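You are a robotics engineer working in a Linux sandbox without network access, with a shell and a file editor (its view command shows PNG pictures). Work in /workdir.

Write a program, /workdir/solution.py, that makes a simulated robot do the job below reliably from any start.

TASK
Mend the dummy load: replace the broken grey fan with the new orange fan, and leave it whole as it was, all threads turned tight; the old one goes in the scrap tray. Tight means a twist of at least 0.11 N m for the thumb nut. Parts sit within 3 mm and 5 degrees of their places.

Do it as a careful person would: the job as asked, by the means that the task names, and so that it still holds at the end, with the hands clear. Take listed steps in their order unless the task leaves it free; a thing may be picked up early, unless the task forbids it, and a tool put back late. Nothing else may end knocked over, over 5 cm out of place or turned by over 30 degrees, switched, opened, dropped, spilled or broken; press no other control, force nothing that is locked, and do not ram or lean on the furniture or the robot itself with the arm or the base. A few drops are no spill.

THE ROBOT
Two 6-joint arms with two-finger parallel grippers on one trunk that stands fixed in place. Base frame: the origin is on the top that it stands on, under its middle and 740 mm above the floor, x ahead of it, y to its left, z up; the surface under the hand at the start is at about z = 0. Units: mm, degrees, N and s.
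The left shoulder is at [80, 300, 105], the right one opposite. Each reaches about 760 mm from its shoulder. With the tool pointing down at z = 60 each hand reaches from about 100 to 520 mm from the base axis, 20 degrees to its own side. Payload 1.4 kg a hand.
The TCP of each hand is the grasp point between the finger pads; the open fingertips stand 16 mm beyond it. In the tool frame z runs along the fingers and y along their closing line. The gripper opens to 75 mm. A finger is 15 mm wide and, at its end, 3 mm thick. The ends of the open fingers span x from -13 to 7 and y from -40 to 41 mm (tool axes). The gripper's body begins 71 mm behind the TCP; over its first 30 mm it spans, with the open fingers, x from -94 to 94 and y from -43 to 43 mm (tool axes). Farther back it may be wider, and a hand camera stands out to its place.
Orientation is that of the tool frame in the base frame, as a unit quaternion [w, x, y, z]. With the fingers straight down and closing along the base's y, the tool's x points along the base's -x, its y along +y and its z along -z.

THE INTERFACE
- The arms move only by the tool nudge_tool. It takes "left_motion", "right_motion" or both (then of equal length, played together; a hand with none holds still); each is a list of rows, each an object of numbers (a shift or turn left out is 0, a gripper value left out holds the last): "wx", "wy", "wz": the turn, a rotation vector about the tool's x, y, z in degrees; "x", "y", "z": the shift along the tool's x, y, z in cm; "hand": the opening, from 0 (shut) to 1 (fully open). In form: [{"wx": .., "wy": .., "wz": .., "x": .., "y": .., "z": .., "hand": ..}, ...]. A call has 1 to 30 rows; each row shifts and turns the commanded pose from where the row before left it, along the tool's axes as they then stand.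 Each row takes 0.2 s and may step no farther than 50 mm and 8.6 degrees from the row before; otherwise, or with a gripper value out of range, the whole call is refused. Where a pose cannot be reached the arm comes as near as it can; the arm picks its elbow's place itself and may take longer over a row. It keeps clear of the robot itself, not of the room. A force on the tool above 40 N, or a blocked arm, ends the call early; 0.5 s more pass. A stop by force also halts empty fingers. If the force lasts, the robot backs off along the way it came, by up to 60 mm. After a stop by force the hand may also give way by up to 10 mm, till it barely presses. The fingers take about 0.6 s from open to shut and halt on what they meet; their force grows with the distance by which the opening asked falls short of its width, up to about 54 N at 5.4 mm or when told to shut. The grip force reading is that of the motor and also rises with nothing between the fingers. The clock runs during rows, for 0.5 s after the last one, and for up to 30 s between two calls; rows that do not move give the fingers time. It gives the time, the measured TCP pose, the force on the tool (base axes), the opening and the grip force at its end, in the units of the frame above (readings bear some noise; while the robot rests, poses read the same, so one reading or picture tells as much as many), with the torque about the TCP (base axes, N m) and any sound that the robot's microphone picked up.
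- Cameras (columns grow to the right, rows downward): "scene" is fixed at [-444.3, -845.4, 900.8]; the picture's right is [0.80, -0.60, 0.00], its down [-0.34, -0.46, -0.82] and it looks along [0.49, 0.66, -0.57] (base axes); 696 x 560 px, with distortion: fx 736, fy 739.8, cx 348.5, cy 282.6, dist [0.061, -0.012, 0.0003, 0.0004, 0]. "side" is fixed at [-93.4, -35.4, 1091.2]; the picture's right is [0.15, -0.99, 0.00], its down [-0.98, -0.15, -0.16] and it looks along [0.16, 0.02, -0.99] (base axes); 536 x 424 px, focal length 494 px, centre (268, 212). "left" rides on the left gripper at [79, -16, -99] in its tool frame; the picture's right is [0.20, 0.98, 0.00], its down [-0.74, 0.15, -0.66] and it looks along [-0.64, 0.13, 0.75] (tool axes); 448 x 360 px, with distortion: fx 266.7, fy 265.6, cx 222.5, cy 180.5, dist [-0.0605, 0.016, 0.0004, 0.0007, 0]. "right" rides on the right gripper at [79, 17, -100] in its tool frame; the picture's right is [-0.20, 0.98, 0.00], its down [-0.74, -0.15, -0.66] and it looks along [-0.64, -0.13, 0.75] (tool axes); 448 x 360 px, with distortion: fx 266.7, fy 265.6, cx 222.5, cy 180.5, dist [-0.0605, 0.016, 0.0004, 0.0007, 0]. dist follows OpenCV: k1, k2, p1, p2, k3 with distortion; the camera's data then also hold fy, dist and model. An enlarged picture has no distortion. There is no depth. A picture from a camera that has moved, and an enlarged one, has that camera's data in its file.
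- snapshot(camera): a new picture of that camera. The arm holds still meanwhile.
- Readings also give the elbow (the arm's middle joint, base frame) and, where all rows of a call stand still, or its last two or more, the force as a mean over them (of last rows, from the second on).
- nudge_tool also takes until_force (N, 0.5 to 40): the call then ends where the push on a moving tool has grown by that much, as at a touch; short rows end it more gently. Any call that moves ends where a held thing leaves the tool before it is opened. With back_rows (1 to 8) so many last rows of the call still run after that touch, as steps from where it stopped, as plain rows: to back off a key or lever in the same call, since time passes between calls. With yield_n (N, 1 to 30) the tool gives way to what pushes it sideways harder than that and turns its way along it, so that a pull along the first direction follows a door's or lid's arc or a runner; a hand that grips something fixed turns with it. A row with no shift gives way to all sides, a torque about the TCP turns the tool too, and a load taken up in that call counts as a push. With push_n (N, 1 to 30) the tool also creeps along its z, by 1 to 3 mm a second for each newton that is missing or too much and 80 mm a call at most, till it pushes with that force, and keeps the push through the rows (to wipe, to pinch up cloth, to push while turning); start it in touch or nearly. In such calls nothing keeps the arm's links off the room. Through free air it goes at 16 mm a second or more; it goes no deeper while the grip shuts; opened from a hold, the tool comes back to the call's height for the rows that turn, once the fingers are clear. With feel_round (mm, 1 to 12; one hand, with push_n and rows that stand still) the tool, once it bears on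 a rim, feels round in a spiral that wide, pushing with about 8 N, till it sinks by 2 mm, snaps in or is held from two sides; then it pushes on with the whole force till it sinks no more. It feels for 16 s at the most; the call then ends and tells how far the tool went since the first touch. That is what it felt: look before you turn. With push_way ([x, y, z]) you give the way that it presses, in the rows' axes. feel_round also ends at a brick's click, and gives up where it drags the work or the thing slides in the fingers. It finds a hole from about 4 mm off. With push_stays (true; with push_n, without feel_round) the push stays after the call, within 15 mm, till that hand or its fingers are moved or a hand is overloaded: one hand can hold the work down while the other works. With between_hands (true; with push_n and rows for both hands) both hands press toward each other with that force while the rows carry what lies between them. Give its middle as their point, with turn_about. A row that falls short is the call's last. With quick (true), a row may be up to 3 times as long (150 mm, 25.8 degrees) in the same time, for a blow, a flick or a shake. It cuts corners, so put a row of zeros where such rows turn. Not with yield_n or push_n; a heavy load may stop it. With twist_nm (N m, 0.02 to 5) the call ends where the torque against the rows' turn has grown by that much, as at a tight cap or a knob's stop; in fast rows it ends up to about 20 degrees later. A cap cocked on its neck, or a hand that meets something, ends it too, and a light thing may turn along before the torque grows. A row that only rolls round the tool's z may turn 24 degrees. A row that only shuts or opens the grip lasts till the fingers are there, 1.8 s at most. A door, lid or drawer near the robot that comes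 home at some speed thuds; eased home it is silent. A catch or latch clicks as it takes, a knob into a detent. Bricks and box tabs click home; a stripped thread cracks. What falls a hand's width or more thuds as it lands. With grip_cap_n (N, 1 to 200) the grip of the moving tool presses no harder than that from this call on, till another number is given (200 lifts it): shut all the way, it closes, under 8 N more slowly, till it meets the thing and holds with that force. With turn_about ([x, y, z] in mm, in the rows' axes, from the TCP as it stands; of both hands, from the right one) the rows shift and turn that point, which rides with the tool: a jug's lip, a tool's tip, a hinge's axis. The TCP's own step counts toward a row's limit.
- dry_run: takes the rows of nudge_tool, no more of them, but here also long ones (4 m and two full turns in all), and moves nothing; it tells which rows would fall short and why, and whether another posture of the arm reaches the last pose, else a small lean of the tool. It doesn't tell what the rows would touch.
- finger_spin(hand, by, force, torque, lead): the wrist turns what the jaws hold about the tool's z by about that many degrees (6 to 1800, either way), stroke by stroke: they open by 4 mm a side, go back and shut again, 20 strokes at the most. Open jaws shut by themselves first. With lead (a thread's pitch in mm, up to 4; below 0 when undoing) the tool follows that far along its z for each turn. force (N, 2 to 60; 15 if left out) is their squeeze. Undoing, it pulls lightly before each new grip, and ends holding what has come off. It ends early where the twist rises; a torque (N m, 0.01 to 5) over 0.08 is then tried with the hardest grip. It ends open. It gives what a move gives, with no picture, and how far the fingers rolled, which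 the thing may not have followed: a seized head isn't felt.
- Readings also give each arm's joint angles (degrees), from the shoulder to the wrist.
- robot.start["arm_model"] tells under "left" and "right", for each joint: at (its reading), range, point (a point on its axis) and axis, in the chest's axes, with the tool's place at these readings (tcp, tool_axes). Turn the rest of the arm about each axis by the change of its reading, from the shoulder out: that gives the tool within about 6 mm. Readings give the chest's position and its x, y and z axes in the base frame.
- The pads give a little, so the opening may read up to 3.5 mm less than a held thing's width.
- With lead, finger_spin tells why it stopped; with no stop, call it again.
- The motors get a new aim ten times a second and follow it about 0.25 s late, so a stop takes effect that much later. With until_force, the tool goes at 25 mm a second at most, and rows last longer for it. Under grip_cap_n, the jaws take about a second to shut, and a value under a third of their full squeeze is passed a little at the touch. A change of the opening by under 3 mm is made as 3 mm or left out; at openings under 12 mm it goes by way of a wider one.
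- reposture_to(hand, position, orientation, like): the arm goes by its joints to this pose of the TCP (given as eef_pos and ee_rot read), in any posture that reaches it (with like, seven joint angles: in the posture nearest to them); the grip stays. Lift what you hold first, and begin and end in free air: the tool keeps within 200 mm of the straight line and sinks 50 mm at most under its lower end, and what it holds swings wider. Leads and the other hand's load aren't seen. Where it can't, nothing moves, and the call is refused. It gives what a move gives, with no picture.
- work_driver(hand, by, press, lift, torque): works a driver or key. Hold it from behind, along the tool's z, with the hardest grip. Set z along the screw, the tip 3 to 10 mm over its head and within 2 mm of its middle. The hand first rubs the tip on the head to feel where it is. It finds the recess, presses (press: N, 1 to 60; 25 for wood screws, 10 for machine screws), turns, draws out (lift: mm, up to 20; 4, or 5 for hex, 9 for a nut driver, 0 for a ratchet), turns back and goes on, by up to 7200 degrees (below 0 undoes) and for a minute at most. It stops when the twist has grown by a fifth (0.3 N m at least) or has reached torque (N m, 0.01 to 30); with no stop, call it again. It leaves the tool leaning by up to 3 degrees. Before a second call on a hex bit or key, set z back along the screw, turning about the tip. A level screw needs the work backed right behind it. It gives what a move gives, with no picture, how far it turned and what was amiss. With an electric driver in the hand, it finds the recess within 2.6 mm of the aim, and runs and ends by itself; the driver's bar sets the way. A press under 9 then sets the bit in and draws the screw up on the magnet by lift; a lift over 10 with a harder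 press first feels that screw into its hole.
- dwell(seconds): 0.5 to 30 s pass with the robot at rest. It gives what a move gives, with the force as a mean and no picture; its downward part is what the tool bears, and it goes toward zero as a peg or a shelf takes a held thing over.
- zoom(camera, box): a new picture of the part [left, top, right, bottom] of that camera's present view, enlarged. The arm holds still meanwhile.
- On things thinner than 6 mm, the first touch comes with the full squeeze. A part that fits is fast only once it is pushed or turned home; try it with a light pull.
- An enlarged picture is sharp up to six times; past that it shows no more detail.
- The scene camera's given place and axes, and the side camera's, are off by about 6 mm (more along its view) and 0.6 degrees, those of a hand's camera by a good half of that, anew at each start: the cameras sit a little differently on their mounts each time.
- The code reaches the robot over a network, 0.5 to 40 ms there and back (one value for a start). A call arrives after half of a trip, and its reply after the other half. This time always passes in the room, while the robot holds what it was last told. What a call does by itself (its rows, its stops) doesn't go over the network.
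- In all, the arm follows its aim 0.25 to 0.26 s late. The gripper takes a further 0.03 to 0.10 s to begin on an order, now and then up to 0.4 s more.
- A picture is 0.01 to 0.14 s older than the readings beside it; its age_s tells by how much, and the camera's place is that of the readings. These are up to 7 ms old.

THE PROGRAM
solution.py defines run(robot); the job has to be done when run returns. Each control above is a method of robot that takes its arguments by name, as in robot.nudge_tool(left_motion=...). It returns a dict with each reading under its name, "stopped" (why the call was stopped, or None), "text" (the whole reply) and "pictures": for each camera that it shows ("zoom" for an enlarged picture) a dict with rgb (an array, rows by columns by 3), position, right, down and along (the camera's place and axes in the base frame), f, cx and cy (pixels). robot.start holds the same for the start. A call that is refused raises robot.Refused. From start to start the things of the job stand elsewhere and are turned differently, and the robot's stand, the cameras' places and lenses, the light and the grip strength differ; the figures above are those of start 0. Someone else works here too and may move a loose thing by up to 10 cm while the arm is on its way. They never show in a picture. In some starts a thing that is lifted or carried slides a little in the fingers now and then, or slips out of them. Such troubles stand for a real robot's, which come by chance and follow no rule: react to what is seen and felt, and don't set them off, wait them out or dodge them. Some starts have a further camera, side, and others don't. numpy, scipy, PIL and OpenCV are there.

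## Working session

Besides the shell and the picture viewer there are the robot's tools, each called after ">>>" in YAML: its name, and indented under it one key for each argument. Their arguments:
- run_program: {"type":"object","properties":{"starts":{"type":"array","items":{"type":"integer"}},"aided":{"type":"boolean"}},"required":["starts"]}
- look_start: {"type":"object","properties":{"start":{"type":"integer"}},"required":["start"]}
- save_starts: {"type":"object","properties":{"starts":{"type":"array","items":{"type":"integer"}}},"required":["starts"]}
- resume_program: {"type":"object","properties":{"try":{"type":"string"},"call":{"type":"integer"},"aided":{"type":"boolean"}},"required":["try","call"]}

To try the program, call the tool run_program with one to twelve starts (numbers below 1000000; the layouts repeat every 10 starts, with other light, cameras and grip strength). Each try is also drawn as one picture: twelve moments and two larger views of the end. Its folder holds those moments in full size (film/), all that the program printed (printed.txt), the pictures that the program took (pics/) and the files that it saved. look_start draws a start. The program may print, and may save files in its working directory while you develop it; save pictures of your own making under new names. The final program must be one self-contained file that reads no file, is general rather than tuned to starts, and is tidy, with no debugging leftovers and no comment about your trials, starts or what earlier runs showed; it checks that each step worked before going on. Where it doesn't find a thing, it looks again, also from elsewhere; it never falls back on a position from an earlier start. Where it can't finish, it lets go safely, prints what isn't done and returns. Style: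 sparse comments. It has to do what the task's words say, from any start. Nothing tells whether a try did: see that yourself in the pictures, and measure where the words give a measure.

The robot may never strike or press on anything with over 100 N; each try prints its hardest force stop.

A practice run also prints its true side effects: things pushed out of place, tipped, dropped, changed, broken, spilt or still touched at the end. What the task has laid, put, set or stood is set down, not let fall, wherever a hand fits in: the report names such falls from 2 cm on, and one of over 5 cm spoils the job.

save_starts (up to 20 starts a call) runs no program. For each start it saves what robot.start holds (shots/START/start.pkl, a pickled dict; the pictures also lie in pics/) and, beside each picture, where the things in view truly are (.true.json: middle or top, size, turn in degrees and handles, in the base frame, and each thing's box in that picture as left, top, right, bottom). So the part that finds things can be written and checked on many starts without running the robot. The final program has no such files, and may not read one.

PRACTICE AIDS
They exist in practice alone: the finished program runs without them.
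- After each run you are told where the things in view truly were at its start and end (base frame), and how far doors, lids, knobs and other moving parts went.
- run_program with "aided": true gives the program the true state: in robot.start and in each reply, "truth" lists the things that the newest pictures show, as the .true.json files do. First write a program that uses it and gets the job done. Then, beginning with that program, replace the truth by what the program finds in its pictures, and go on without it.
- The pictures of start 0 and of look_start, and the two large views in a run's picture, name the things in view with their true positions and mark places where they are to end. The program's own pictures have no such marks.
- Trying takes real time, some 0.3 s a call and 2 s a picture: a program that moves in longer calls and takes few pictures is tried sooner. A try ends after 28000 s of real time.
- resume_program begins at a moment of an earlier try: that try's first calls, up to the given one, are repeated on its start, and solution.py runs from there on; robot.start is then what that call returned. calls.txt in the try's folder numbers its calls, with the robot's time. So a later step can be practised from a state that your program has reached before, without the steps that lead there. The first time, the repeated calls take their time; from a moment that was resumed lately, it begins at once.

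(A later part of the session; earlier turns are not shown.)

>>> run_program:
  starts: [12,15,17,19,11]
  aided: true

```text
start 12: the program ran to its end; ended at 551 s after 286 calls; force stops 0; side effects: none; picture: runs/036_start12/film.png
truly, at the start (base frame, mm): dummy load middle [190.0, 20.0, 41.0], turned 137.0 degrees; new orange fan middle [233.0, 248.0, 13.0], turned 10.0 degrees; white fan guard middle [190.0, 20.0, 81.0], turned 137.0 degrees; thumb nut middle [225.0, 21.0, 88.0], turned 137.0 degrees; thumb nut middle [155.0, 18.0, 88.0], turned 137.0 degrees; broken grey fan middle [192.0, 22.0, 61.0], turned 137.0 degrees; scrap tray top [277.0, -204.0, 4.0], turned 87.0 degrees; scrap tray middle [277.0, -204.0, 14.0], turned 87.0 degrees
truly, at the end (base frame, mm): dummy load middle [190.0, 20.0, 41.0], turned 137.0 degrees; new orange fan middle [202.0, 164.0, 13.0], turned -103.0 degrees; white fan guard middle [137.0, 275.0, 8.0], turned 125.0 degrees; thumb nut middle [282.0, 64.0, 10.0], turned -74.0 degrees; thumb nut middle [292.0, 120.0, 12.0], turned -73.0 degrees; broken grey fan middle [262.0, -209.0, 17.0], turned 177.0 degrees; scrap tray top [277.0, -204.0, 4.0], turned 87.0 degrees; scrap tray middle [277.0, -204.0, 14.0], turned 87.0 degrees
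[0 #3 t=0] [1 #81 t=145] 
#147 DROP thumb nut at [229.  70. 111.] #147 TROUBLE Lost('the thumb nut is not where it was')
#151 found k2 [283.  63.  10.] tilt 90 truth [([282.0, 64.0, 10.0], 90), ([292.0, 120.0, 12.0], 0)] [2 #151 t=263] 
#171 DROP guard at [221. 190.  79.] #171 TROUBLE Lost('the guard is not where it was')
#178 found k0 [194. 156.   8.] tilt 0 truth [([187.0, 155.0, 8.0], 0)] [3 #178 t=292] 
#197 DROP grey fan at [ 279. -173.   74.] #197 TROUBLE Lost('the grey fan is not where it was')
#220 found k0 [207. -73.  25.] tilt 16 truth [([206.0, -69.0, 25.0], 163)] [4 #246 t=448] 
#264 DROP orange fan at [196.  31.  95.] #264 TROUBLE Lost('the orange fan is not where it was')
#282 FAILED Traceback (most recent call last):
  File "solution.py", line 2164, in seek
    _seek(s,thing,pics)
    ~~~~~^^^^^^^^^^^^^^
  File "solution.py", line 1378, in seek
    likely = self.identify(thing, camera, pic, x, y, strayed and camera in self.hands and rank < 2)
  File "solution.py", line 2175, in identify
    if time.time()-T0[0]>1100: raise RuntimeError('too slow')
                               ^^^^^^^^^^^^^^^^^^^^^^^^^^^^^^
RuntimeError: too slow

Stopped, as too slow. Not done: fit the orange fan, fit the guard, fit and tighten thumb nut 1, fit and tighten thumb nut 2.
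wall 1136 cpu 178

start 15: the program ran to its end; ended at 552 s after 346 calls; force stops 0; side effects: none; picture: runs/036_start15/film.png
truly, at the start (base frame, mm): dummy load middle [338.0, 317.0, 41.0], turned -99.0 degrees; new orange fan middle [212.0, 89.0, 13.0], turned 34.0 degrees; white fan guard middle [338.0, 317.0, 81.0], turned -99.0 degrees; thumb nut middle [318.0, 345.0, 88.0], turned -99.0 degrees; thumb nut middle [359.0, 288.0, 88.0], turned -99.0 degrees; broken grey fan middle [335.0, 317.0, 61.0], turned -99.0 degrees; scrap tray top [491.0, 497.0, 4.0], turned -128.0 degrees; scrap tray middle [491.0, 497.0, 14.0], turned -128.0 degrees; fan leaflet middle [463.0, 39.0, 133.0], turned -153.0 degrees
truly, at the end (base frame, mm): dummy load middle [338.0, 317.0, 41.0], turned -99.0 degrees; new orange fan middle [334.0, 317.0, 61.0], turned -99.0 degrees; white fan guard middle [338.0, 317.0, 81.0], turned -9.0 degrees; thumb nut middle [317.0, 217.0, 12.0], turned -162.0 degrees; thumb nut middle [215.0, 400.0, 12.0], turned 112.0 degrees; broken grey fan middle [477.0, 489.0, 17.0], turned -158.0 degrees; scrap tray top [491.0, 497.0, 4.0], turned -128.0 degrees; scrap tray middle [491.0, 497.0, 14.0], turned -128.0 degrees; fan leaflet middle [463.0, 39.0, 133.0], turned -153.0 degrees
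[0 #3 t=0] [1 #80 t=139]    #144 nudge_tool {} w=34.2 thud

#145 DROP thumb nut at [313. 190. 113.] #145 TROUBLE Lost('the thumb nut is not where it was')
#149 found k0 [321. 212.  18.] tilt 0 truth [([317.0, 217.0, 12.0], 0), ([215.0, 400.0, 12.0], 0)] [2 #149 t=256]    #163 nudge_tool {} w=59.8 thud

#164 DROP guard at [298. 479.  71.] #164 TROUBLE Lost('the guard is not where it was')
#171 found k0 [297. 484.   8.] tilt 0 truth [([292.0, 486.0, 8.0], 0)] [3 #171 t=281] 
#183 DROP grey fan at [373. 333. 116.] #183 TROUBLE Lost('the grey fan is not where it was')
#189 found k0 [357. 323.  63.] tilt 0 truth [([350.0, 325.0, 61.0], 0)]    #200 nudge_tool {} w=0.0 stopped in row 6 (left hand): the held thing left the tool; the commanded pose is now the measured one
#200 TROUBLE Lost('the grey fan is not where it was')
#206 found k0 [420. 390.  25.] tilt 22 truth [([411.0, 390.0, 23.0], 22)] [4 #225 t=378] 
#245 DROP orange fan at [301. 250. 106.] #245 TROUBLE Lost('the orange fan is not where it was')
#249 found k0 [296. 217.  30.] tilt 22 truth [([290.0, 215.0, 26.0], 22)] [5 #288 t=463]    #303 nudge_tool {} w=59.8 thud

#304 DROP guard at [305. 395. 115.] #304 TROUBLE Lost('the guard is not where it was')
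#309 found k0 [298. 396.  22.] tilt 31 truth [([293.0, 396.0, 22.0], 31)] [6 #342 t=542] [7 #342 t=542] [8 #342 t=542] Done: the orange fan is in, the guard and the nuts are back on, the grey fan is in the tray.
wall 1135 cpu 108

start 17: the program ran to its end; ended at 551 s after 349 calls; force stops 0; side effects: none; picture: runs/036_start17/film.png
truly, at the start (base frame, mm): dummy load middle [325.0, 254.0, 41.0], turned -112.0 degrees; new orange fan middle [105.0, 78.0, 13.0], turned 112.0 degrees; white fan guard middle [325.0, 254.0, 81.0], turned -112.0 degrees; thumb nut middle [311.0, 286.0, 88.0], turned -112.0 degrees; thumb nut middle [339.0, 221.0, 88.0], turned -112.0 degrees; broken grey fan middle [322.0, 255.0, 61.0], turned -112.0 degrees; scrap tray top [384.0, 493.0, 4.0], turned -167.0 degrees; scrap tray middle [384.0, 493.0, 14.0], turned -167.0 degrees; fan leaflet middle [563.0, 115.0, 133.0], turned -141.0 degrees
truly, at the end (base frame, mm): dummy load middle [325.0, 254.0, 41.0], turned -112.0 degrees; new orange fan middle [323.0, 251.0, 61.0], turned 158.0 degrees; white fan guard middle [396.0, 343.0, 8.0], turned 67.0 degrees; thumb nut middle [283.0, 332.0, 12.0], turned -106.0 degrees; thumb nut middle [239.0, 122.0, 12.0], turned -41.0 degrees; broken grey fan middle [365.0, 491.0, 17.0], turned -167.0 degrees; scrap tray top [384.0, 493.0, 4.0], turned -167.0 degrees; scrap tray middle [384.0, 493.0, 14.0], turned -167.0 degrees; fan leaflet middle [563.0, 115.0, 133.0], turned -141.0 degrees
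[0 #3 t=0] [1 #80 t=144]    #135 nudge_tool {} w=34.3 thud

#136 DROP thumb nut at [260. 362. 112.] #136 TROUBLE Lost('the thumb nut is not where it was')
#140 found k0 [283. 335.  18.] tilt 0 truth [([283.0, 332.0, 12.0], 0), ([239.0, 122.0, 12.0], 0)] [2 #140 t=251]    #155 nudge_tool {} w=59.7 thud

#156 DROP guard at [260. 401. 118.] #156 TROUBLE Lost('the guard is not where it was')
#160 found k0 [282. 361.  23.] tilt 33 truth [([281.0, 358.0, 23.0], 33)] [3 #179 t=303]    #193 nudge_tool {} w=73.7 thud

#194 DROP grey fan at [383. 429. 110.] #194 TROUBLE Lost('the grey fan is not where it was')
#200 found k0 [366. 338.  26.] tilt 26 truth [([362.0, 335.0, 25.0], 26)] [4 #221 t=365] 
#234 DROP orange fan at [324. 256. 107.] #234 TROUBLE Lost('the orange fan is not where it was')
#251 found k0 [235. 192.  22.] tilt 16 truth [([234.0, 196.0, 21.0], 164)] #283 TROUBLE Trouble('the orange fan cannot be made out in the fingers')
#304 TROUBLE Trouble('the orange fan cannot be made out in the fingers')
#328 TROUBLE Lost('the orange fan is not where it was')
[5 #331 t=526] 
#344 DROP guard at [316. 288. 120.] #344 TROUBLE Lost('the guard is not where it was')
#347 FAILED Traceback (most recent call last):
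  File "solution.py", line 2164, in seek
    _seek(s,thing,pics)
    ~~~~~^^^^^^^^^^^^^^
  File "solution.py", line 1378, in seek
    likely = self.identify(thing, camera, pic, x, y, strayed and camera in self.hands and rank < 2)
  File "solution.py", line 2175, in identify
    if time.time()-T0[0]>1100: raise RuntimeError('too slow')
                               ^^^^^^^^^^^^^^^^^^^^^^^^^^^^^^
RuntimeError: too slow

Stopped, as too slow. Not done: fit the guard, fit and tighten thumb nut 1, fit and tighten thumb nut 2.
wall 1136 cpu 113

start 19: the program ran to its end; ended at 584 s after 323 calls; force stops 0; side effects: none; picture: runs/036_start19/film.png
truly, at the start (base frame, mm): dummy load middle [167.0, 124.0, 41.0], turned -68.0 degrees; new orange fan middle [186.0, -73.0, 13.0], turned 153.0 degrees; white fan guard middle [167.0, 124.0, 81.0], turned -68.0 degrees; thumb nut middle [135.0, 139.0, 88.0], turned -68.0 degrees; thumb nut middle [200.0, 110.0, 88.0], turned -68.0 degrees; broken grey fan middle [164.0, 123.0, 61.0], turned -68.0 degrees; scrap tray top [219.0, 392.0, 4.0], turned -90.0 degrees; scrap tray middle [219.0, 392.0, 14.0], turned -90.0 degrees; fan leaflet middle [463.0, 52.0, 133.0], turned -75.0 degrees
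truly, at the end (base frame, mm): dummy load middle [167.0, 124.0, 41.0], turned -69.0 degrees; new orange fan middle [163.0, 124.0, 61.0], turned -69.0 degrees; white fan guard middle [166.0, 119.0, 89.0], turned -158.0 degrees; thumb nut middle [238.0, 198.0, 12.0], turned 89.0 degrees; thumb nut middle [303.0, 165.0, 10.0], turned 33.0 degrees; broken grey fan middle [217.0, 424.0, 17.0], turned -179.0 degrees; scrap tray top [219.0, 392.0, 4.0], turned -90.0 degrees; scrap tray middle [219.0, 392.0, 14.0], turned -90.0 degrees; fan leaflet middle [463.0, 52.0, 133.0], turned -75.0 degrees
[0 #3 t=0]    #64 nudge_tool {} w=0.0 stopped in row 5 (left hand): the held thing left the tool; the commanded pose is now the measured one
#64 TROUBLE Lost('the thumb nut is not where it was')
#80 found k2 [294. 162.  10.] tilt 90 truth [([135.0, 139.0, 88.0], 0), ([303.0, 165.0, 10.0], 90)] [1 #80 t=147] 
#145 DROP thumb nut at [236. 220.  92.] #145 TROUBLE Lost('the thumb nut is not where it was')
#152 found k0 [225. 198.  18.] tilt 0 truth [([238.0, 198.0, 12.0], 0), ([303.0, 165.0, 10.0], 90)] [2 #152 t=274]    #163 nudge_tool {} w=59.8 thud

#164 DROP guard at [256. 331. 139.] #164 TROUBLE Lost('the guard is not where it was')
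#168 found k0 [257. 279.   8.] tilt 0 truth [([271.0, 278.0, 8.0], 0)] [3 #168 t=297]    #180 nudge_tool {} w=73.5 thud

#181 DROP grey fan at [262. 309. 122.] #181 TROUBLE Lost('the grey fan is not where it was')
#199 found k0 [248. 247.  27.] tilt 21 truth [([259.0, 245.0, 24.0], 21)] [4 #224 t=437] 
#241 DROP orange fan at [155. 116. 102.] #241 TROUBLE Lost('the orange fan is not where it was')
#248 found k0 [156.  29.  27.] tilt 28 truth [([161.0, 32.0, 25.0], 28)] [5 #298 t=545] 
#313 DROP guard at [154. 122.  97.] #313 TROUBLE Lost('the guard is not where it was')
#321 FAILED Traceback (most recent call last):
  File "solution.py", line 2164, in seek
    _seek(s,thing,pics)
    ~~~~~^^^^^^^^^^^^^^
  File "solution.py", line 1378, in seek
    likely = self.identify(thing, camera, pic, x, y, strayed and camera in self.hands and rank < 2)
  File "solution.py", line 2175, in identify
    if time.time()-T0[0]>1100: raise RuntimeError('too slow')
                               ^^^^^^^^^^^^^^^^^^^^^^^^^^^^^^
RuntimeError: too slow

Stopped, as too slow. Not done: fit the guard, fit and tighten thumb nut 1, fit and tighten thumb nut 2.
wall 1169 cpu 138

start 11: the program ran to its end; ended at 542 s after 301 calls; force stops 0; side effects: none; picture: runs/036_start11/film.png
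truly, at the start (base frame, mm): dummy load middle [171.0, 69.0, 41.0], turned -62.0 degrees; new orange fan middle [101.0, -149.0, 13.0], turned -140.0 degrees; white fan guard middle [171.0, 69.0, 81.0], turned -62.0 degrees; thumb nut middle [137.0, 79.0, 88.0], turned -62.0 degrees; thumb nut middle [205.0, 58.0, 88.0], turned -62.0 degrees; broken grey fan middle [168.0, 67.0, 61.0], turned -62.0 degrees; scrap tray top [236.0, 324.0, 4.0], turned -78.0 degrees; scrap tray middle [236.0, 324.0, 14.0], turned -78.0 degrees; fan leaflet middle [449.0, 195.0, 133.0], turned -94.0 degrees
truly, at the end (base frame, mm): dummy load middle [171.0, 69.0, 41.0], turned -62.0 degrees; new orange fan middle [223.0, 197.0, 27.0], turned -4.0 degrees; thumb nut middle [210.0, 169.0, 12.0], turned 11.0 degrees; thumb nut middle [255.0, 160.0, 12.0], turned 165.0 degrees; broken grey fan middle [240.0, 309.0, 17.0], turned 132.0 degrees; scrap tray top [236.0, 324.0, 4.0], turned -78.0 degrees; scrap tray middle [236.0, 324.0, 14.0], turned -78.0 degrees; fan leaflet middle [449.0, 195.0, 133.0], turned -94.0 degrees
[0 #3 t=0] [1 #81 t=142] 
#147 DROP thumb nut at [239. 213.  80.] #147 TROUBLE Lost('the thumb nut is not where it was')
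#154 found k0 [213. 170.  18.] tilt 0 truth [([210.0, 169.0, 12.0], 0), ([255.0, 160.0, 12.0], 0)] [2 #154 t=265] 
#168 DROP guard at [209. 166.  90.] #168 TROUBLE Lost('the guard is not where it was')
#175 found k0 [156. 161.  20.] tilt 28 truth [([153.0, 159.0, 21.0], 29)] [3 #198 t=327]    #212 nudge_tool {} w=73.8 thud

#213 DROP grey fan at [234. 189. 122.] #213 TROUBLE Lost('the grey fan is not where it was')
#221 found k0 [230. 166.  38.] tilt 1 truth [([226.0, 159.0, 37.0], 0)] [4 #241 t=427] 
#277 DROP orange fan at [199. 161.  87.] #277 TROUBLE Lost('the orange fan is not where it was')
#283 found k0 [226. 203.  26.] tilt 27 truth [([223.0, 197.0, 27.0], 28)] #290 TROUBLE Lost('the orange fan is not where it was')
#300 FAILED Traceback (most recent call last):
  File "solution.py", line 2164, in seek
    _seek(s,thing,pics)
    ~~~~~^^^^^^^^^^^^^^
  File "solution.py", line 1378, in seek
    likely = self.identify(thing, camera, pic, x, y, strayed and camera in self.hands and rank < 2)
  File "solution.py", line 2175, in identify
    if time.time()-T0[0]>1100: raise RuntimeError('too slow')
                               ^^^^^^^^^^^^^^^^^^^^^^^^^^^^^^
RuntimeError: too slow

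Stopped, as too slow. Not done: fit the orange fan, fit the guard, fit and tighten thumb nut 1, fit and tighten thumb nut 2.
wall 1110 cpu 120
```

```bash
cd /workdir; ls; ls dev; wc -l dev/p*.py; cat dev/final; cat dev/build; cat dev/x7.py
```

```text
__pycache__
dev
pics
runs
shots
solution.py
start0
v
asm.py
ba.py
bak26
base0.py
bench.py
bound.npy
bound2.npy
build
dry.pkl
ed.py
final
harness.py
idlog
kin.py
log
mk
p0_head.py
p1_vision.py
p2_models.py
p3_chain.py
p4_arm.py
p5_world.py
p6_room.py
p7_find.py
p8_job.py
plan.py
plan_tip.py
resF.pkl
resL.pkl
resL2.pkl
sheet.py
surv.py
t.py
t1.py
t2.py
tri.py
util.py
x1.py
x10.py
x11.py
x2.py
x3.py
x4.py
x5.py
x6.py
x7.py
x8.py
x9.py
   103 dev/p0_head.py
   300 dev/p1_vision.py
   118 dev/p2_models.py
    64 dev/p3_chain.py
   230 dev/p4_arm.py
    86 dev/p5_world.py
   266 dev/p6_room.py
   129 dev/p7_find.py
   786 dev/p8_job.py
    89 dev/plan.py
    23 dev/plan_tip.py
  2194 total
#!/usr/bin/env python3
import glob,re,py_compile
s=''.join(open(f).read() for f in sorted(glob.glob('/workdir/dev/p[0-8]_*.py')))
out=[]
for l in s.split('\n'):
    if l.strip().startswith('say('): continue
    l=re.sub(r'^(\s*)e = (.*)  # dev$',r'\1\2',l)
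    out.append(l)
open('/workdir/solution.py','w').write('\n'.join(out))
py_compile.compile('/workdir/solution.py',doraise=True)
#!/bin/bash
cd /workdir; cat dev/p[0-9]_*.py dev/harness.py "$1" > solution.py; python3 -m py_compile solution.py
def run(robot,resume=None,first=0):
    W=time.time(); robot=begin(robot)
    j=restore(resume) if resume else Job(robot)
    if first:
        steps=Job.steps; Job.steps=lambda s:steps(s)[first:]
    j.do(); print(f'wall {time.time()-W:.0f} cpu {time.process_time():.0f}')
```

```bash
cd /workdir; cat dev/p0_head.py dev/p1_vision.py dev/p2_models.py
```

```text
"""Replaces the fan of the dummy load.

The fixed cameras tell roughly where things are. Every grasp and every fit is then guided by the hand's
camera: edge models of the parts are fitted to its pictures, which gives their poses relative to the fingers.
Lengths are in mm, angles in degrees, poses are 4x4 matrices in the base frame.
"""
import itertools

import cv2
import numpy as np
from scipy.spatial import ConvexHull
from scipy.spatial.transform import Rotation

norm = np.linalg.norm
UP = np.array([0.0, 0.0, 1.0])


class Trouble(Exception):
    pass


class NoWay(Trouble):
    pass


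class Lost(Trouble):
    def __init__(self, thing, why="is not where it was"):
        super().__init__(f"the {thing.name} {why}")
        self.thing = thing


# ---------------------------------------------------------------- geometry

def rot(w):
    return cv2.Rodrigues(np.radians(np.asarray(w, float)))[0]


def rotvec(R):
    return np.degrees(Rotation.from_matrix(R[..., :3, :3]).as_rotvec())


def pose(p=(0, 0, 0), R=None):
    T = np.eye(4)
    T[:3, 3] = p
    if R is not None:
        T[:3, :3] = R
    return T


def flat(x, y, z=0.0, yaw=0.0):
    return pose((x, y, z), rot((0, 0, yaw)))


def down(x, y, z, yaw=0.0):
    return pose((x, y, z), rot((0, 0, yaw)) @ np.diag([-1.0, 1.0, -1.0]))


def inv(T):
    return pose(-T[:3, :3].T @ T[:3, 3], T[:3, :3].T)


def apply(T, P):
    return np.asarray(P, float) @ T[:3, :3].T + T[:3, 3]


def shifted(T, d):
    return pose(d) @ T


def raised(T, z):
    return shifted(T, (0, 0, z))


def turned(T, w, about):
    R = rot(w)
    return pose(about - R @ about, R) @ T


def gap(A, B):
    """Shift and turn that lead from pose A to pose B."""
    return np.concatenate([B[..., :3, 3] - A[..., :3, 3], rotvec(B[..., :3, :3] @ A[..., :3, :3].swapaxes(-1, -2))], -1)


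def yaw_of(T):
    return np.degrees(np.arctan2(T[1, 0] - T[0, 1], T[0, 0] + T[1, 1]))


def tilt_of(T):
    return np.degrees(np.arccos(np.clip(T[2, 2], -1, 1)))


def wrap(a, period=360.0):
    return (a + period / 2) % period - period / 2


def unit(v):
    return v / np.maximum(norm(v, axis=-1, keepdims=True), 1e-9)


def nearest_rotation(M):
    u, _, v = np.linalg.svd(M)
    return u @ v


# ---------------------------------------------------------------- pictures and edge models

class Picture:
    def __init__(self, data):
        self.rgb = np.asarray(data["rgb"], np.float32)
        self.size = np.array(self.rgb.shape[1::-1])
        axes = np.array([data["right"], data["down"], data["along"]]).T
        self.T = pose(data["position"], nearest_rotation(axes))
        self.f = np.array([data["f"], data.get("fy", data["f"])])
        self.c = np.array([data["cx"], data["cy"]]) - 0.5
        self.dist = np.array(data.get("dist", np.zeros(5)), float)
        self.smooth = cv2.GaussianBlur(self.rgb, (0, 0), 0.7)

    @property
    def eye(self):
        return self.T[:3, 3]

    def depth(self, P):
        return (P - self.eye) @ self.T[:3, 2]

    def project(self, P):
        Q = (np.asarray(P, float) - self.eye) @ self.T[:3, :3]
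        x, y = np.moveaxis(np.clip(Q[..., :2] / np.maximum(Q[..., 2:], 1.0), -3, 3), -1, 0)
        k1, k2, p1, p2, k3 = self.dist
        r2 = np.minimum(x * x + y * y, 2.0)
        k = 1 + r2 * (k1 + r2 * (k2 + r2 * k3))
        return np.stack([x * k + 2 * p1 * x * y + p2 * (r2 + 2 * x * x),
                         y * k + 2 * p2 * x * y + p1 * (r2 + 2 * y * y)], -1) * self.f + self.c

    def ray(self, uv):
        q = ((np.asarray(uv, float) - self.c) / self.f).reshape(-1, 1, 2)
        q = cv2.undistortPoints(q, np.eye(3), self.dist).reshape(-1, 2)
        return unit(np.c_[q, np.ones(len(q))] @ self.T[:3, :3].T).reshape(np.shape(uv)[:-1] + (3,))

    def at_height(self, uv, z):
        d = self.ray(uv)
        return self.eye + d * (z - self.eye[2]) / np.minimum(d[..., 2:], -1e-3)

    def inside(self, uv, margin=2):
        return np.all((uv >= margin) & (uv <= self.size - 1 - margin), -1)

    def colours(self, uv, image=None):
        m = np.asarray(uv, np.float32).reshape(len(uv), -1, 2)
        image = self.smooth if image is None else image
        out = cv2.remap(image, m, None, cv2.INTER_LINEAR, borderMode=cv2.BORDER_REPLICATE)
        return out.reshape(np.shape(uv)[:-1] + image.shape[2:])


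class Solid:
    """A convex body, given by its corner points."""

    def __init__(self, points):
        self.points = np.asarray(points, float)
        self.planes = np.unique(ConvexHull(self.points).equations.round(5), axis=0)

    def crossed(self, eye, P, far=1.0, grow=0.0):
        """Which of the sight lines from eye to P (up to far times that length) pass through the body."""
        slope = (P - eye) @ self.planes[:, :3].T
        slope[np.abs(slope) < 1e-9] = 1e-9
        t = (grow - self.planes[:, 3] - self.planes[:, :3] @ eye) / slope
        enter = np.where(slope < 0, t, 0).max(1)
        return enter < np.minimum(np.where(slope > 0, t, np.inf).min(1), far)

    def outline(self, eye, step):
        """Points on the silhouette, with its direction and the way inward."""
        middle = self.points.mean(0)
        w = unit(middle - eye)
        u = unit(np.cross(w, (0.31, 0.83, 0.46)))
        d = self.points - eye
        flatten = np.c_[d @ u, d @ np.cross(w, u)] / np.maximum(d @ w, 1.0)[:, None]
        a = self.points[cv2.convexHull((1000 * flatten).astype(np.float32), returnPoints=False)[:, 0]]
        e = np.roll(a, -1, 0) - a
        length = np.maximum(norm(e, axis=1), 1e-9)
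        end = np.cumsum(length)
        s = np.arange(step / 2, end[-1], step)
        i = np.searchsorted(end, s)
        P = a[i] + e[i] * (1 - (end[i] - s) / length[i])[:, None]
        return P, unit(e[i]), unit(middle - P)


def box(x, y, z):
    return Solid(list(itertools.product(x, y, z)))


def circle(x, y, z, r, n):
    a = (np.arange(n) + 0.5) * 2 * np.pi / n
    return np.c_[x + r * np.cos(a), y + r * np.sin(a), np.full(n, float(z))]


def lathe(x, y, profile, n=32):
    return Solid(np.vstack([circle(x, y, z, r, n) for r, z in profile]))


# How the colour changes across an edge, going inward; the shorter the vector, the more any change will do.
BRIGHT = (0.58, 0.58, 0.58)
DARK = (-0.58, -0.58, -0.58)
DULL = (-0.3, -0.15, -0.15)
WARM = (0.75, 0.0, -0.66)
BRASSY = (0.45, 0.0, -0.4)
REDDER = (0.85, -0.37, -0.37)
GREENER = (-0.75, 0.1, -0.65)
ANY = (0.0, 0.0, 0.0)


class Model:
    def __init__(self, centre=(0, 0, 0)):
        self.centre = np.array(centre, float)
        self.solids, self.outlines, self.see_through = [], [], []
        self.marks = np.zeros((0, 16))

    @property
    def points(self):
        return np.vstack([s.points for s in self.solids])

    def body(self, solid, colour=None, step=3.0, weight=1.0, union=()):
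        self.solids.append(solid)
        if colour is not None:
            self.outlines.append((solid, colour, step, weight, union))
        return solid

    def mark(self, P, along, inward, colour, weight=1.0, wall=0):
        """wall: 1 or -1 where a wall below the edge faces inward or outward; the edge counts while that is hidden."""
        columns = [np.broadcast_to(v, P.shape) for v in (P, along, inward, colour)]
        self.marks = np.vstack([self.marks, np.c_[np.hstack(columns), np.full(len(P), weight), wall * columns[2]]])

    def line(self, a, b, inward, colour, step=3.0, weight=1.0, wall=0):
        a, b = np.array(a, float), np.array(b, float)
        n = max(1, round(norm(b - a) / step))
        self.mark(a + np.outer((np.arange(n) + 0.5) / n, b - a), unit(b - a), inward, colour, weight, wall)

    def rectangle(self, x, y, z, colour, step=3.0, weight=1.0, wall=0):
        for i, sign in ((0, 1), (1, -1)):
            self.line((x[0], y[i], z), (x[1], y[i], z), (0, sign, 0), colour, step, weight, wall)
            self.line((x[i], y[0], z), (x[i], y[1], z), (sign, 0, 0), colour, step, weight, wall)

    def ring(self, x, y, z, r, colour, n, weight=1.0, wall=0):
        P = circle(x, y, z, r, n)
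        inward = unit((x, y, z) - P)
        self.mark(P, np.cross(inward, UP), inward, colour, weight, wall)

    def plus(self, other, T):
        """This model with another one standing at T."""
        both = Model(self.centre)
        moved = {s: Solid(apply(T, s.points)) for s in other.solids}
        both.solids = self.solids + list(moved.values())
        both.see_through = self.see_through + [moved[s] for s in other.see_through]
        both.outlines = self.outlines + [(moved[s], c, step, w, [moved[u] for u in union])
                                         for s, c, step, w, union in other.outlines]
        m, R = other.marks, T[:3, :3].T
        both.marks = np.vstack([self.marks, np.c_[apply(T, m[:, :3]), m[:, 3:6] @ R, m[:, 6:9] @ R, m[:, 9:13],
                                                 m[:, 13:] @ R]])
        return both

    def edges(self, X, eye, others=()):
        """The edge points that are in sight: place, direction, way inward, colour change, weight."""
        e = apply(inv(X), eye)
        rows = [self.marks[np.sum(self.marks[:, 13:] * unit(e - self.marks[:, :3]), 1) < 0.05, :13]]
        for solid, colour, step, weight, union in self.outlines:
            P, along, inward = solid.outline(e, step)
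            free = np.ones(len(P), bool)
            for s in union:
                if s is not solid:
                    free &= ~s.crossed(e, P, np.inf, 0.3)
            rows.append(np.c_[P, along, inward, np.tile((*colour, weight), (len(P), 1))][free])
        E = np.vstack(rows)
        for s in self.solids:
            hidden = s.crossed(e, E[:, :3], 1.0, -0.25)
            if s in self.see_through:
                hidden &= (E[:, :3] @ s.planes[:, :3].T + s.planes[:, 3]).max(1) > -0.2
            E = E[~hidden]
        return E[~covered(eye, apply(X, E[:, :3]), others)]


def covered(eye, P, bodies, grow=1.0, far=1.0):
    """Which of the points lie behind any of the bodies, each a model and its pose."""
    hit = np.zeros(len(P), bool)
    for model, X in bodies:
        e, Q = apply(inv(X), eye), apply(inv(X), P)
        for solid in model.solids:
            hit |= solid.crossed(e, Q, far, grow)
    return hit


def in_picture(pic, E, X, margin=2):
    """The edge points that lie in the picture, their pixels and their inward normals there."""
    P = apply(X, E[:, :3])
    uv = pic.project(P)
    t = pic.project(P + 0.2 * E[:, 3:6] @ X[:3, :3].T) - uv
    n = unit(t[:, ::-1] * (1, -1))
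    n *= np.where(np.sum(n * (pic.project(P + 0.2 * E[:, 6:9] @ X[:3, :3].T) - uv), 1) < 0, -1, 1)[:, None]
    keep = pic.inside(uv, margin) & (pic.depth(P) > 20) & (norm(t, axis=1) * pic.depth(P) > 0.03 * pic.f[0])
    return E[keep], uv[keep], n[keep]


def response(change, colour):
    return np.sum(change * colour, -1) + 0.7 * (1 - norm(colour, axis=-1)).clip(0) * norm(change, axis=-1)


def find_edges(pic, E, uv, n, reach):
    """Seeks each edge along its normal: how far off it lies, and how clear it is (0 to 1)."""
    s = np.arange(-np.ceil(reach) - 2, np.ceil(reach) + 2.1, 0.5)
    line = uv[:, None] + s[:, None] * n[:, None]
    side = (n[:, ::-1] * (1, -1))[:, None]
    profile = sum(pic.colours(line + k * side) for k in (-1.2, 0, 1.2)) / 3
    r = response(profile[:, 4:] - profile[:, :-4], E[:, None, 9:12])
    s = s[2:-2]
    peak = (r[:, 1:-1] >= r[:, :-2]) & (r[:, 1:-1] > r[:, 2:])
    merit = np.where(peak, np.sqrt(np.maximum(r[:, 1:-1], 0)) * np.exp(-0.7 * (s[1:-1] / reach) ** 2), 0)
    i, k = np.arange(len(E)), merit.argmax(1) + 1
    a, b, c = r[i, k - 1], r[i, k], r[i, k + 1]
    offset = s[k] + 0.25 * np.clip((a - c) / np.minimum(a - 2 * b + c, -1e-6), -2, 2)
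    return offset, np.where(merit.max(1) > 0, np.clip((b - 3.0) / 12.0, 0, 1), 0)


class Fit:
    """A model's pose X, the share of its edges that were found there, and the covariance of shift and turn."""

    def __init__(self, X, share=0.0, count=0, cov=None):
        self.X, self.share, self.count = X, share, count
        self.cov = np.eye(6) * 1e4 if cov is None else cov


def fit(pics, model, X, spread, reaches=(4, 2.5, 1.5, 1.0), others=(), prior=None):
    """Fits the model to pictures taken from one place. spread: the prior's covariance; reaches in mm."""
    prior = X if prior is None else prior
    prior_info = np.linalg.inv(spread if np.ndim(spread) == 2 else np.diag(np.square(spread)))
    at = pose(model.centre)
    for reach in reaches:
        seen = model.edges(X, pics[0].eye, others)
        scale = max(pics[0].depth(apply(X, model.centre)), 50.0)
        found = []
        for pic in pics:
            E, uv, n = in_picture(pic, seen, X)
            if len(E):
                px = max(reach * pic.f[0] / scale, 1.5)
                offset, clear = find_edges(pic, E, uv, n, px)
                found.append((pic, E, uv + offset[:, None] * n, n, clear, px))
        count = sum(len(f[1]) for f in found)
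        if count < 8:
            return Fit(X)
        for _ in range(4):
            H, g = prior_info.copy(), prior_info @ gap(X @ at, prior @ at)
            centre, good, total = apply(X, model.centre), 0.0, 0.0
            for pic, E, target, n, clear, px in found:
                P = apply(X, E[:, :3])
                uv = pic.project(P)
                G = np.stack([np.sum((pic.project(P + 0.1 * d) - uv) * n, 1) * 10 for d in np.eye(3)], 1)
                J = np.c_[G, np.radians(np.cross(P - centre, G))]
                r = np.sum((target - uv) * n, 1)
                fine = np.hypot(0.5, 0.12 * pic.f[0] / scale)
                sigma = max(fine, 0.25 * px)
                w = 0.5 * E[:, 12] * clear / (1 + (r / sigma) ** 2) ** 2 / sigma ** 2
                H += (J.T * w) @ J
                g += (J.T * w) @ r
                good += np.sum(E[:, 12] * np.minimum(2 * clear, 1) * np.exp(-0.25 * (r / fine) ** 2))
                total += E[:, 12].sum()
            d = np.linalg.solve(H, g)
            X = shifted(turned(X, d[3:], centre), d[:3])
    return Fit(X, good / total, count, np.linalg.inv(H))


def sweep(pic, model, poses, radius, others=(), keep=3):
    """Slides the model, in each of the poses, over the picture by up to radius (mm); gives the best matches."""
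    scale = pic.f[0] / max(pic.depth(apply(poses[0], model.centre)), 50.0)
    steps, most = (20, 260) if len(poses) < 100 else (13, 130)
    step = max(1.0, 0.8 * scale, radius * scale / steps)
    image = cv2.GaussianBlur(pic.rgb, (0, 0), 0.8 * step)
    gx, gy = (cv2.Sobel(image, cv2.CV_32F, *d, scale=step / 4) for d in ((1, 0), (0, 1)))
    gradient = np.concatenate([gx, gy], 2)
    k = int(radius * scale / step)
    grid = np.stack(np.meshgrid(np.arange(-k, k + 1), np.arange(-k, k + 1)), -1) * step
    matches = []
    for X in poses:
        E, uv, n = in_picture(pic, model.edges(X, pic.eye, others), X, -radius * scale / 2)
        if len(E) < 8:
            continue
        pick = np.linspace(0, len(E) - 1, min(len(E), most)).astype(int)
        E, uv, n = E[pick], uv[pick], n[pick].astype(np.float32)
        at = np.rint(uv[:, None] + grid.reshape(1, -1, 2)).astype(int)
        ok = pic.inside(at, 1)
        G = gradient[np.clip(at[..., 1], 0, pic.size[1] - 1), np.clip(at[..., 0], 0, pic.size[0] - 1)]
        nx, ny = n[:, :1, None], n[:, 1:, None]
        across = response(G[..., :3] * nx + G[..., 3:] * ny, E[:, None, 9:12].astype(np.float32))
        along = norm(G[..., 3:] * nx - G[..., :3] * ny, axis=-1)
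        r = np.clip((across - 0.7 * along) / 14, 0, 1) * ok
        score = (E[:, 12] @ r / (0.7 * E[:, 12] @ ok + 0.3 * E[:, 12].sum())).reshape(grid.shape[:2]).astype(np.float32)
        peaks = np.argwhere(score >= cv2.dilate(score, np.ones((5, 5))))
        middle = uv.mean(0)
        for i, j in sorted(peaks, key=lambda p: -score[tuple(p)])[:keep]:
            matches.append((score[i, j], X, middle, middle + grid[i, j]))
    best = []
    for score, X, a, b in sorted(matches, key=lambda m: -m[0]):
        Y = turned(X, np.degrees(np.cross(pic.ray(a), pic.ray(b))), pic.eye)
        if all(norm(gap(Y, Z) / (4, 4, 4, 8, 8, 8)) > 1 for Z in best):
            best.append(Y)
        if len(best) == keep:
            break
    return best


# ---------------------------------------------------------------- the parts

STUDS = ((25.0, 25.0), (-25.0, -25.0))
CORNERS = tuple(itertools.product((25.0, -25.0), repeat=2))
BOARD_TOP, SINK_TOP, FAN_TOP, GUARD_TOP, STUD_TOP = 13.5, 48.0, 73.0, 76.0, 82.0
THREAD, PITCH = 4.3, 0.7
TRAY_FLOOR = 4.0
FLOORS = (0, BOARD_TOP, SINK_TOP, FAN_TOP, GUARD_TOP, FAN_TOP + 15)
TWIST = 0.2


def load_model():
    m = Model((0, 0, 60))
    m.body(box((-85, 85), (-60, 60), (0, 7.5)))
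    m.rectangle((-84.9, 84.9), (-59.9, 59.9), 7.5, (0.9, 0, 0.3), 6, 0.3)
    m.body(box((-75, 75), (-52, 52), (12.5, 13.5)), GREENER, 4)
    for y in (14, -6):
        m.body(box((-69.9, -48.2), (y - 4.45, y + 4.45), (13.5, 22.7)), BRIGHT, 4, 0.5)
    for y in (18, 0):
        m.body(lathe(60, y, ((5, 13.5), (5, 27.6)), 12))
        m.ring(60, y, 27.6, 3.5, BRIGHT, 8, 0.5)
    for x, y in itertools.product((-70, 70), (-47, 47)):
        m.ring(x, y, 14.9, 2.45, BRIGHT, 6, 0.5)
    m.body(box((-42, 42), (-30, 30), (13.5, SINK_TOP)))
    m.body(box((-11, 11), (-41.5, -30), (13.5, 48)))
    for x, y in STUDS:
        m.body(lathe(x, y, ((2, SINK_TOP), (2, STUD_TOP)), 8))
    return m


def guard_model():
    m = Model((0, 0, 8))
    m.body(box((-30.1, 30.1), (-30.1, 30.1), (0, 3)), BRIGHT)
    m.body(lathe(0, 0, ((23, 3), (23, 15))))
    for x, y in CORNERS:
        m.ring(x, y, 3, 2.35, DARK, 8, 0.3)
    for inner, outer, n in ((5.0, 7.8, 12), (9.7, 12.3, 20), (14.2, 16.8, 28), (18.65, 21.0, 36)):
        m.ring(0, 0, 15, inner, BRIGHT, n - 4, 0.8, -1)
        m.ring(0, 0, 15, outer, DARK, n, 0.8, 1)
    return m


def nut_model():
    m = Model((0, 0, 18))
    pieces = [lathe(0, 0, ((9.2, 14.6), (10.18, 15), (10.18, 22.9), (9.28, 24)), 48),
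              lathe(0, 0, ((5, 2), (5, 14.6))), lathe(0, 0, ((6.3, 0), (6.3, 2.2), (5, 3.4)))]
    for s in pieces:
        m.body(s, BRASSY, 1.5, 1.0, pieces)
    m.ring(0, 0, 24, 2.3, DARK, 12)
    m.ring(0, 0, 24, 9.3, ANY, 32)
    m.ring(0, 0, 0, 2.3, DARK, 16, 1.5)
    m.ring(0, 0, 0, 6.2, ANY, 20, 0.5)
    return m


def fan_model(orange):
    m = Model((0, 0, 15))
    frame, plug = box((-30, 30), (-30, 30), (0, 25)), box((-6.75, 6.75), (-36.9, -30), (0, 15))
    m.body(frame, DARK if orange else DULL, 3, 1.0, (plug,))
    m.see_through.append(frame)
    m.body(plug, BRIGHT, 2, 1.0, (frame,))
    m.rectangle((-30, 30), (-30, 30), 25, ANY, 3, 0.5)
    for x, y in CORNERS:
        m.ring(x, y, 24.1, 2.55, DARK, 10, 1.0, -1)
        m.ring(x, y, 25, 3.2, DARK, 10, 0.7, 1)
    m.ring(0, 0, 25, 28.2, WARM if orange else ANY, 48, 0.7, 1)
    if orange:
        m.ring(0, 0, 21.7, 12.5, BRIGHT, 28, 1.0, -1)
        for k in range(7):
            R = rot((0, 0, 21.2 + k * 360 / 7))
            m.line(R @ (14, 0, 21.9), R @ (25, 1.7, 21.9), R @ (0, -1, 0), (0.9, 0.3, 0), 2.0)
    else:
        m.ring(0, 0, 22.35, 12.4, BRIGHT, 48, 1.5, -1)
    return m


def tray_model():
    m = Model((0, 0, 14))
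    m.outlines.append((box((-70, 70), (-60, 60), (0, 28)), REDDER, 4, 1.0, ()))
    m.body(box((-70, 70), (-60, 60), (0, TRAY_FLOOR)))
    for sign in (1, -1):
        m.body(box((67 * sign, 70 * sign), (-60, 60), (0, 28)))
        m.body(box((-70, 70), (57 * sign, 60 * sign), (0, 28)))
    m.rectangle((-67, 67), (-57, 57), 28, DARK, 6, 0.5)
    return m


def leaflet_model():
    m = Model((0, 0, 100))
    m.body(Solid([(x, y, z) for x in (-210, 210) for y, z in ((-97, 0), (97, 0), (0, 265))]))
    return m


def stand_model(bases):
    m = Model((0, 0, 200))
    m.body(lathe(0, 0, ((56, 0), (56, 95)), 12))
    m.body(Solid(np.vstack([circle(0, 0, 90, 42, 12), circle(-160, 0, 600, 50, 12)])))
    for x, y in bases:
        m.body(box((x - 47, x + 47), (y - 111, y + 111), (0, 77)))
    return m


def fingers_model(width):
    # z, front x, back x, inner y at the front and at the back, outer y
    levels = ((16, 5.9, -4, 0, 0, 2.65), (13.3, 6.4, -7.9, 0, 0, 3.0), (-10.9, 6.4, -26.4, 0, 0, 7.3),
              (-42, 6.9, -56.9, 1.5, 2.8, 19.7), (-66, 7, -95, 1.5, 3, 26))
    m = Model()
    for side in (1, -1):
        rings = [[(x, side * (width / 2 + y), z) for x, y in ((front, a), (front, out), (back, b), (back, out))]
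                 for z, front, back, a, b, out in levels]
        pieces = [Solid(rings[0] + rings[1] + rings[2]), Solid(rings[2] + rings[3]), Solid(rings[3] + rings[4])]
        m.body(pieces[0], DARK, 1.0, 1.0, pieces)
        m.body(pieces[1], DARK, 2.0, 0.7, pieces)
        m.body(pieces[2])
    m.body(box((-95, 7), (-52, 52), (-101, -66)))
    return m
```

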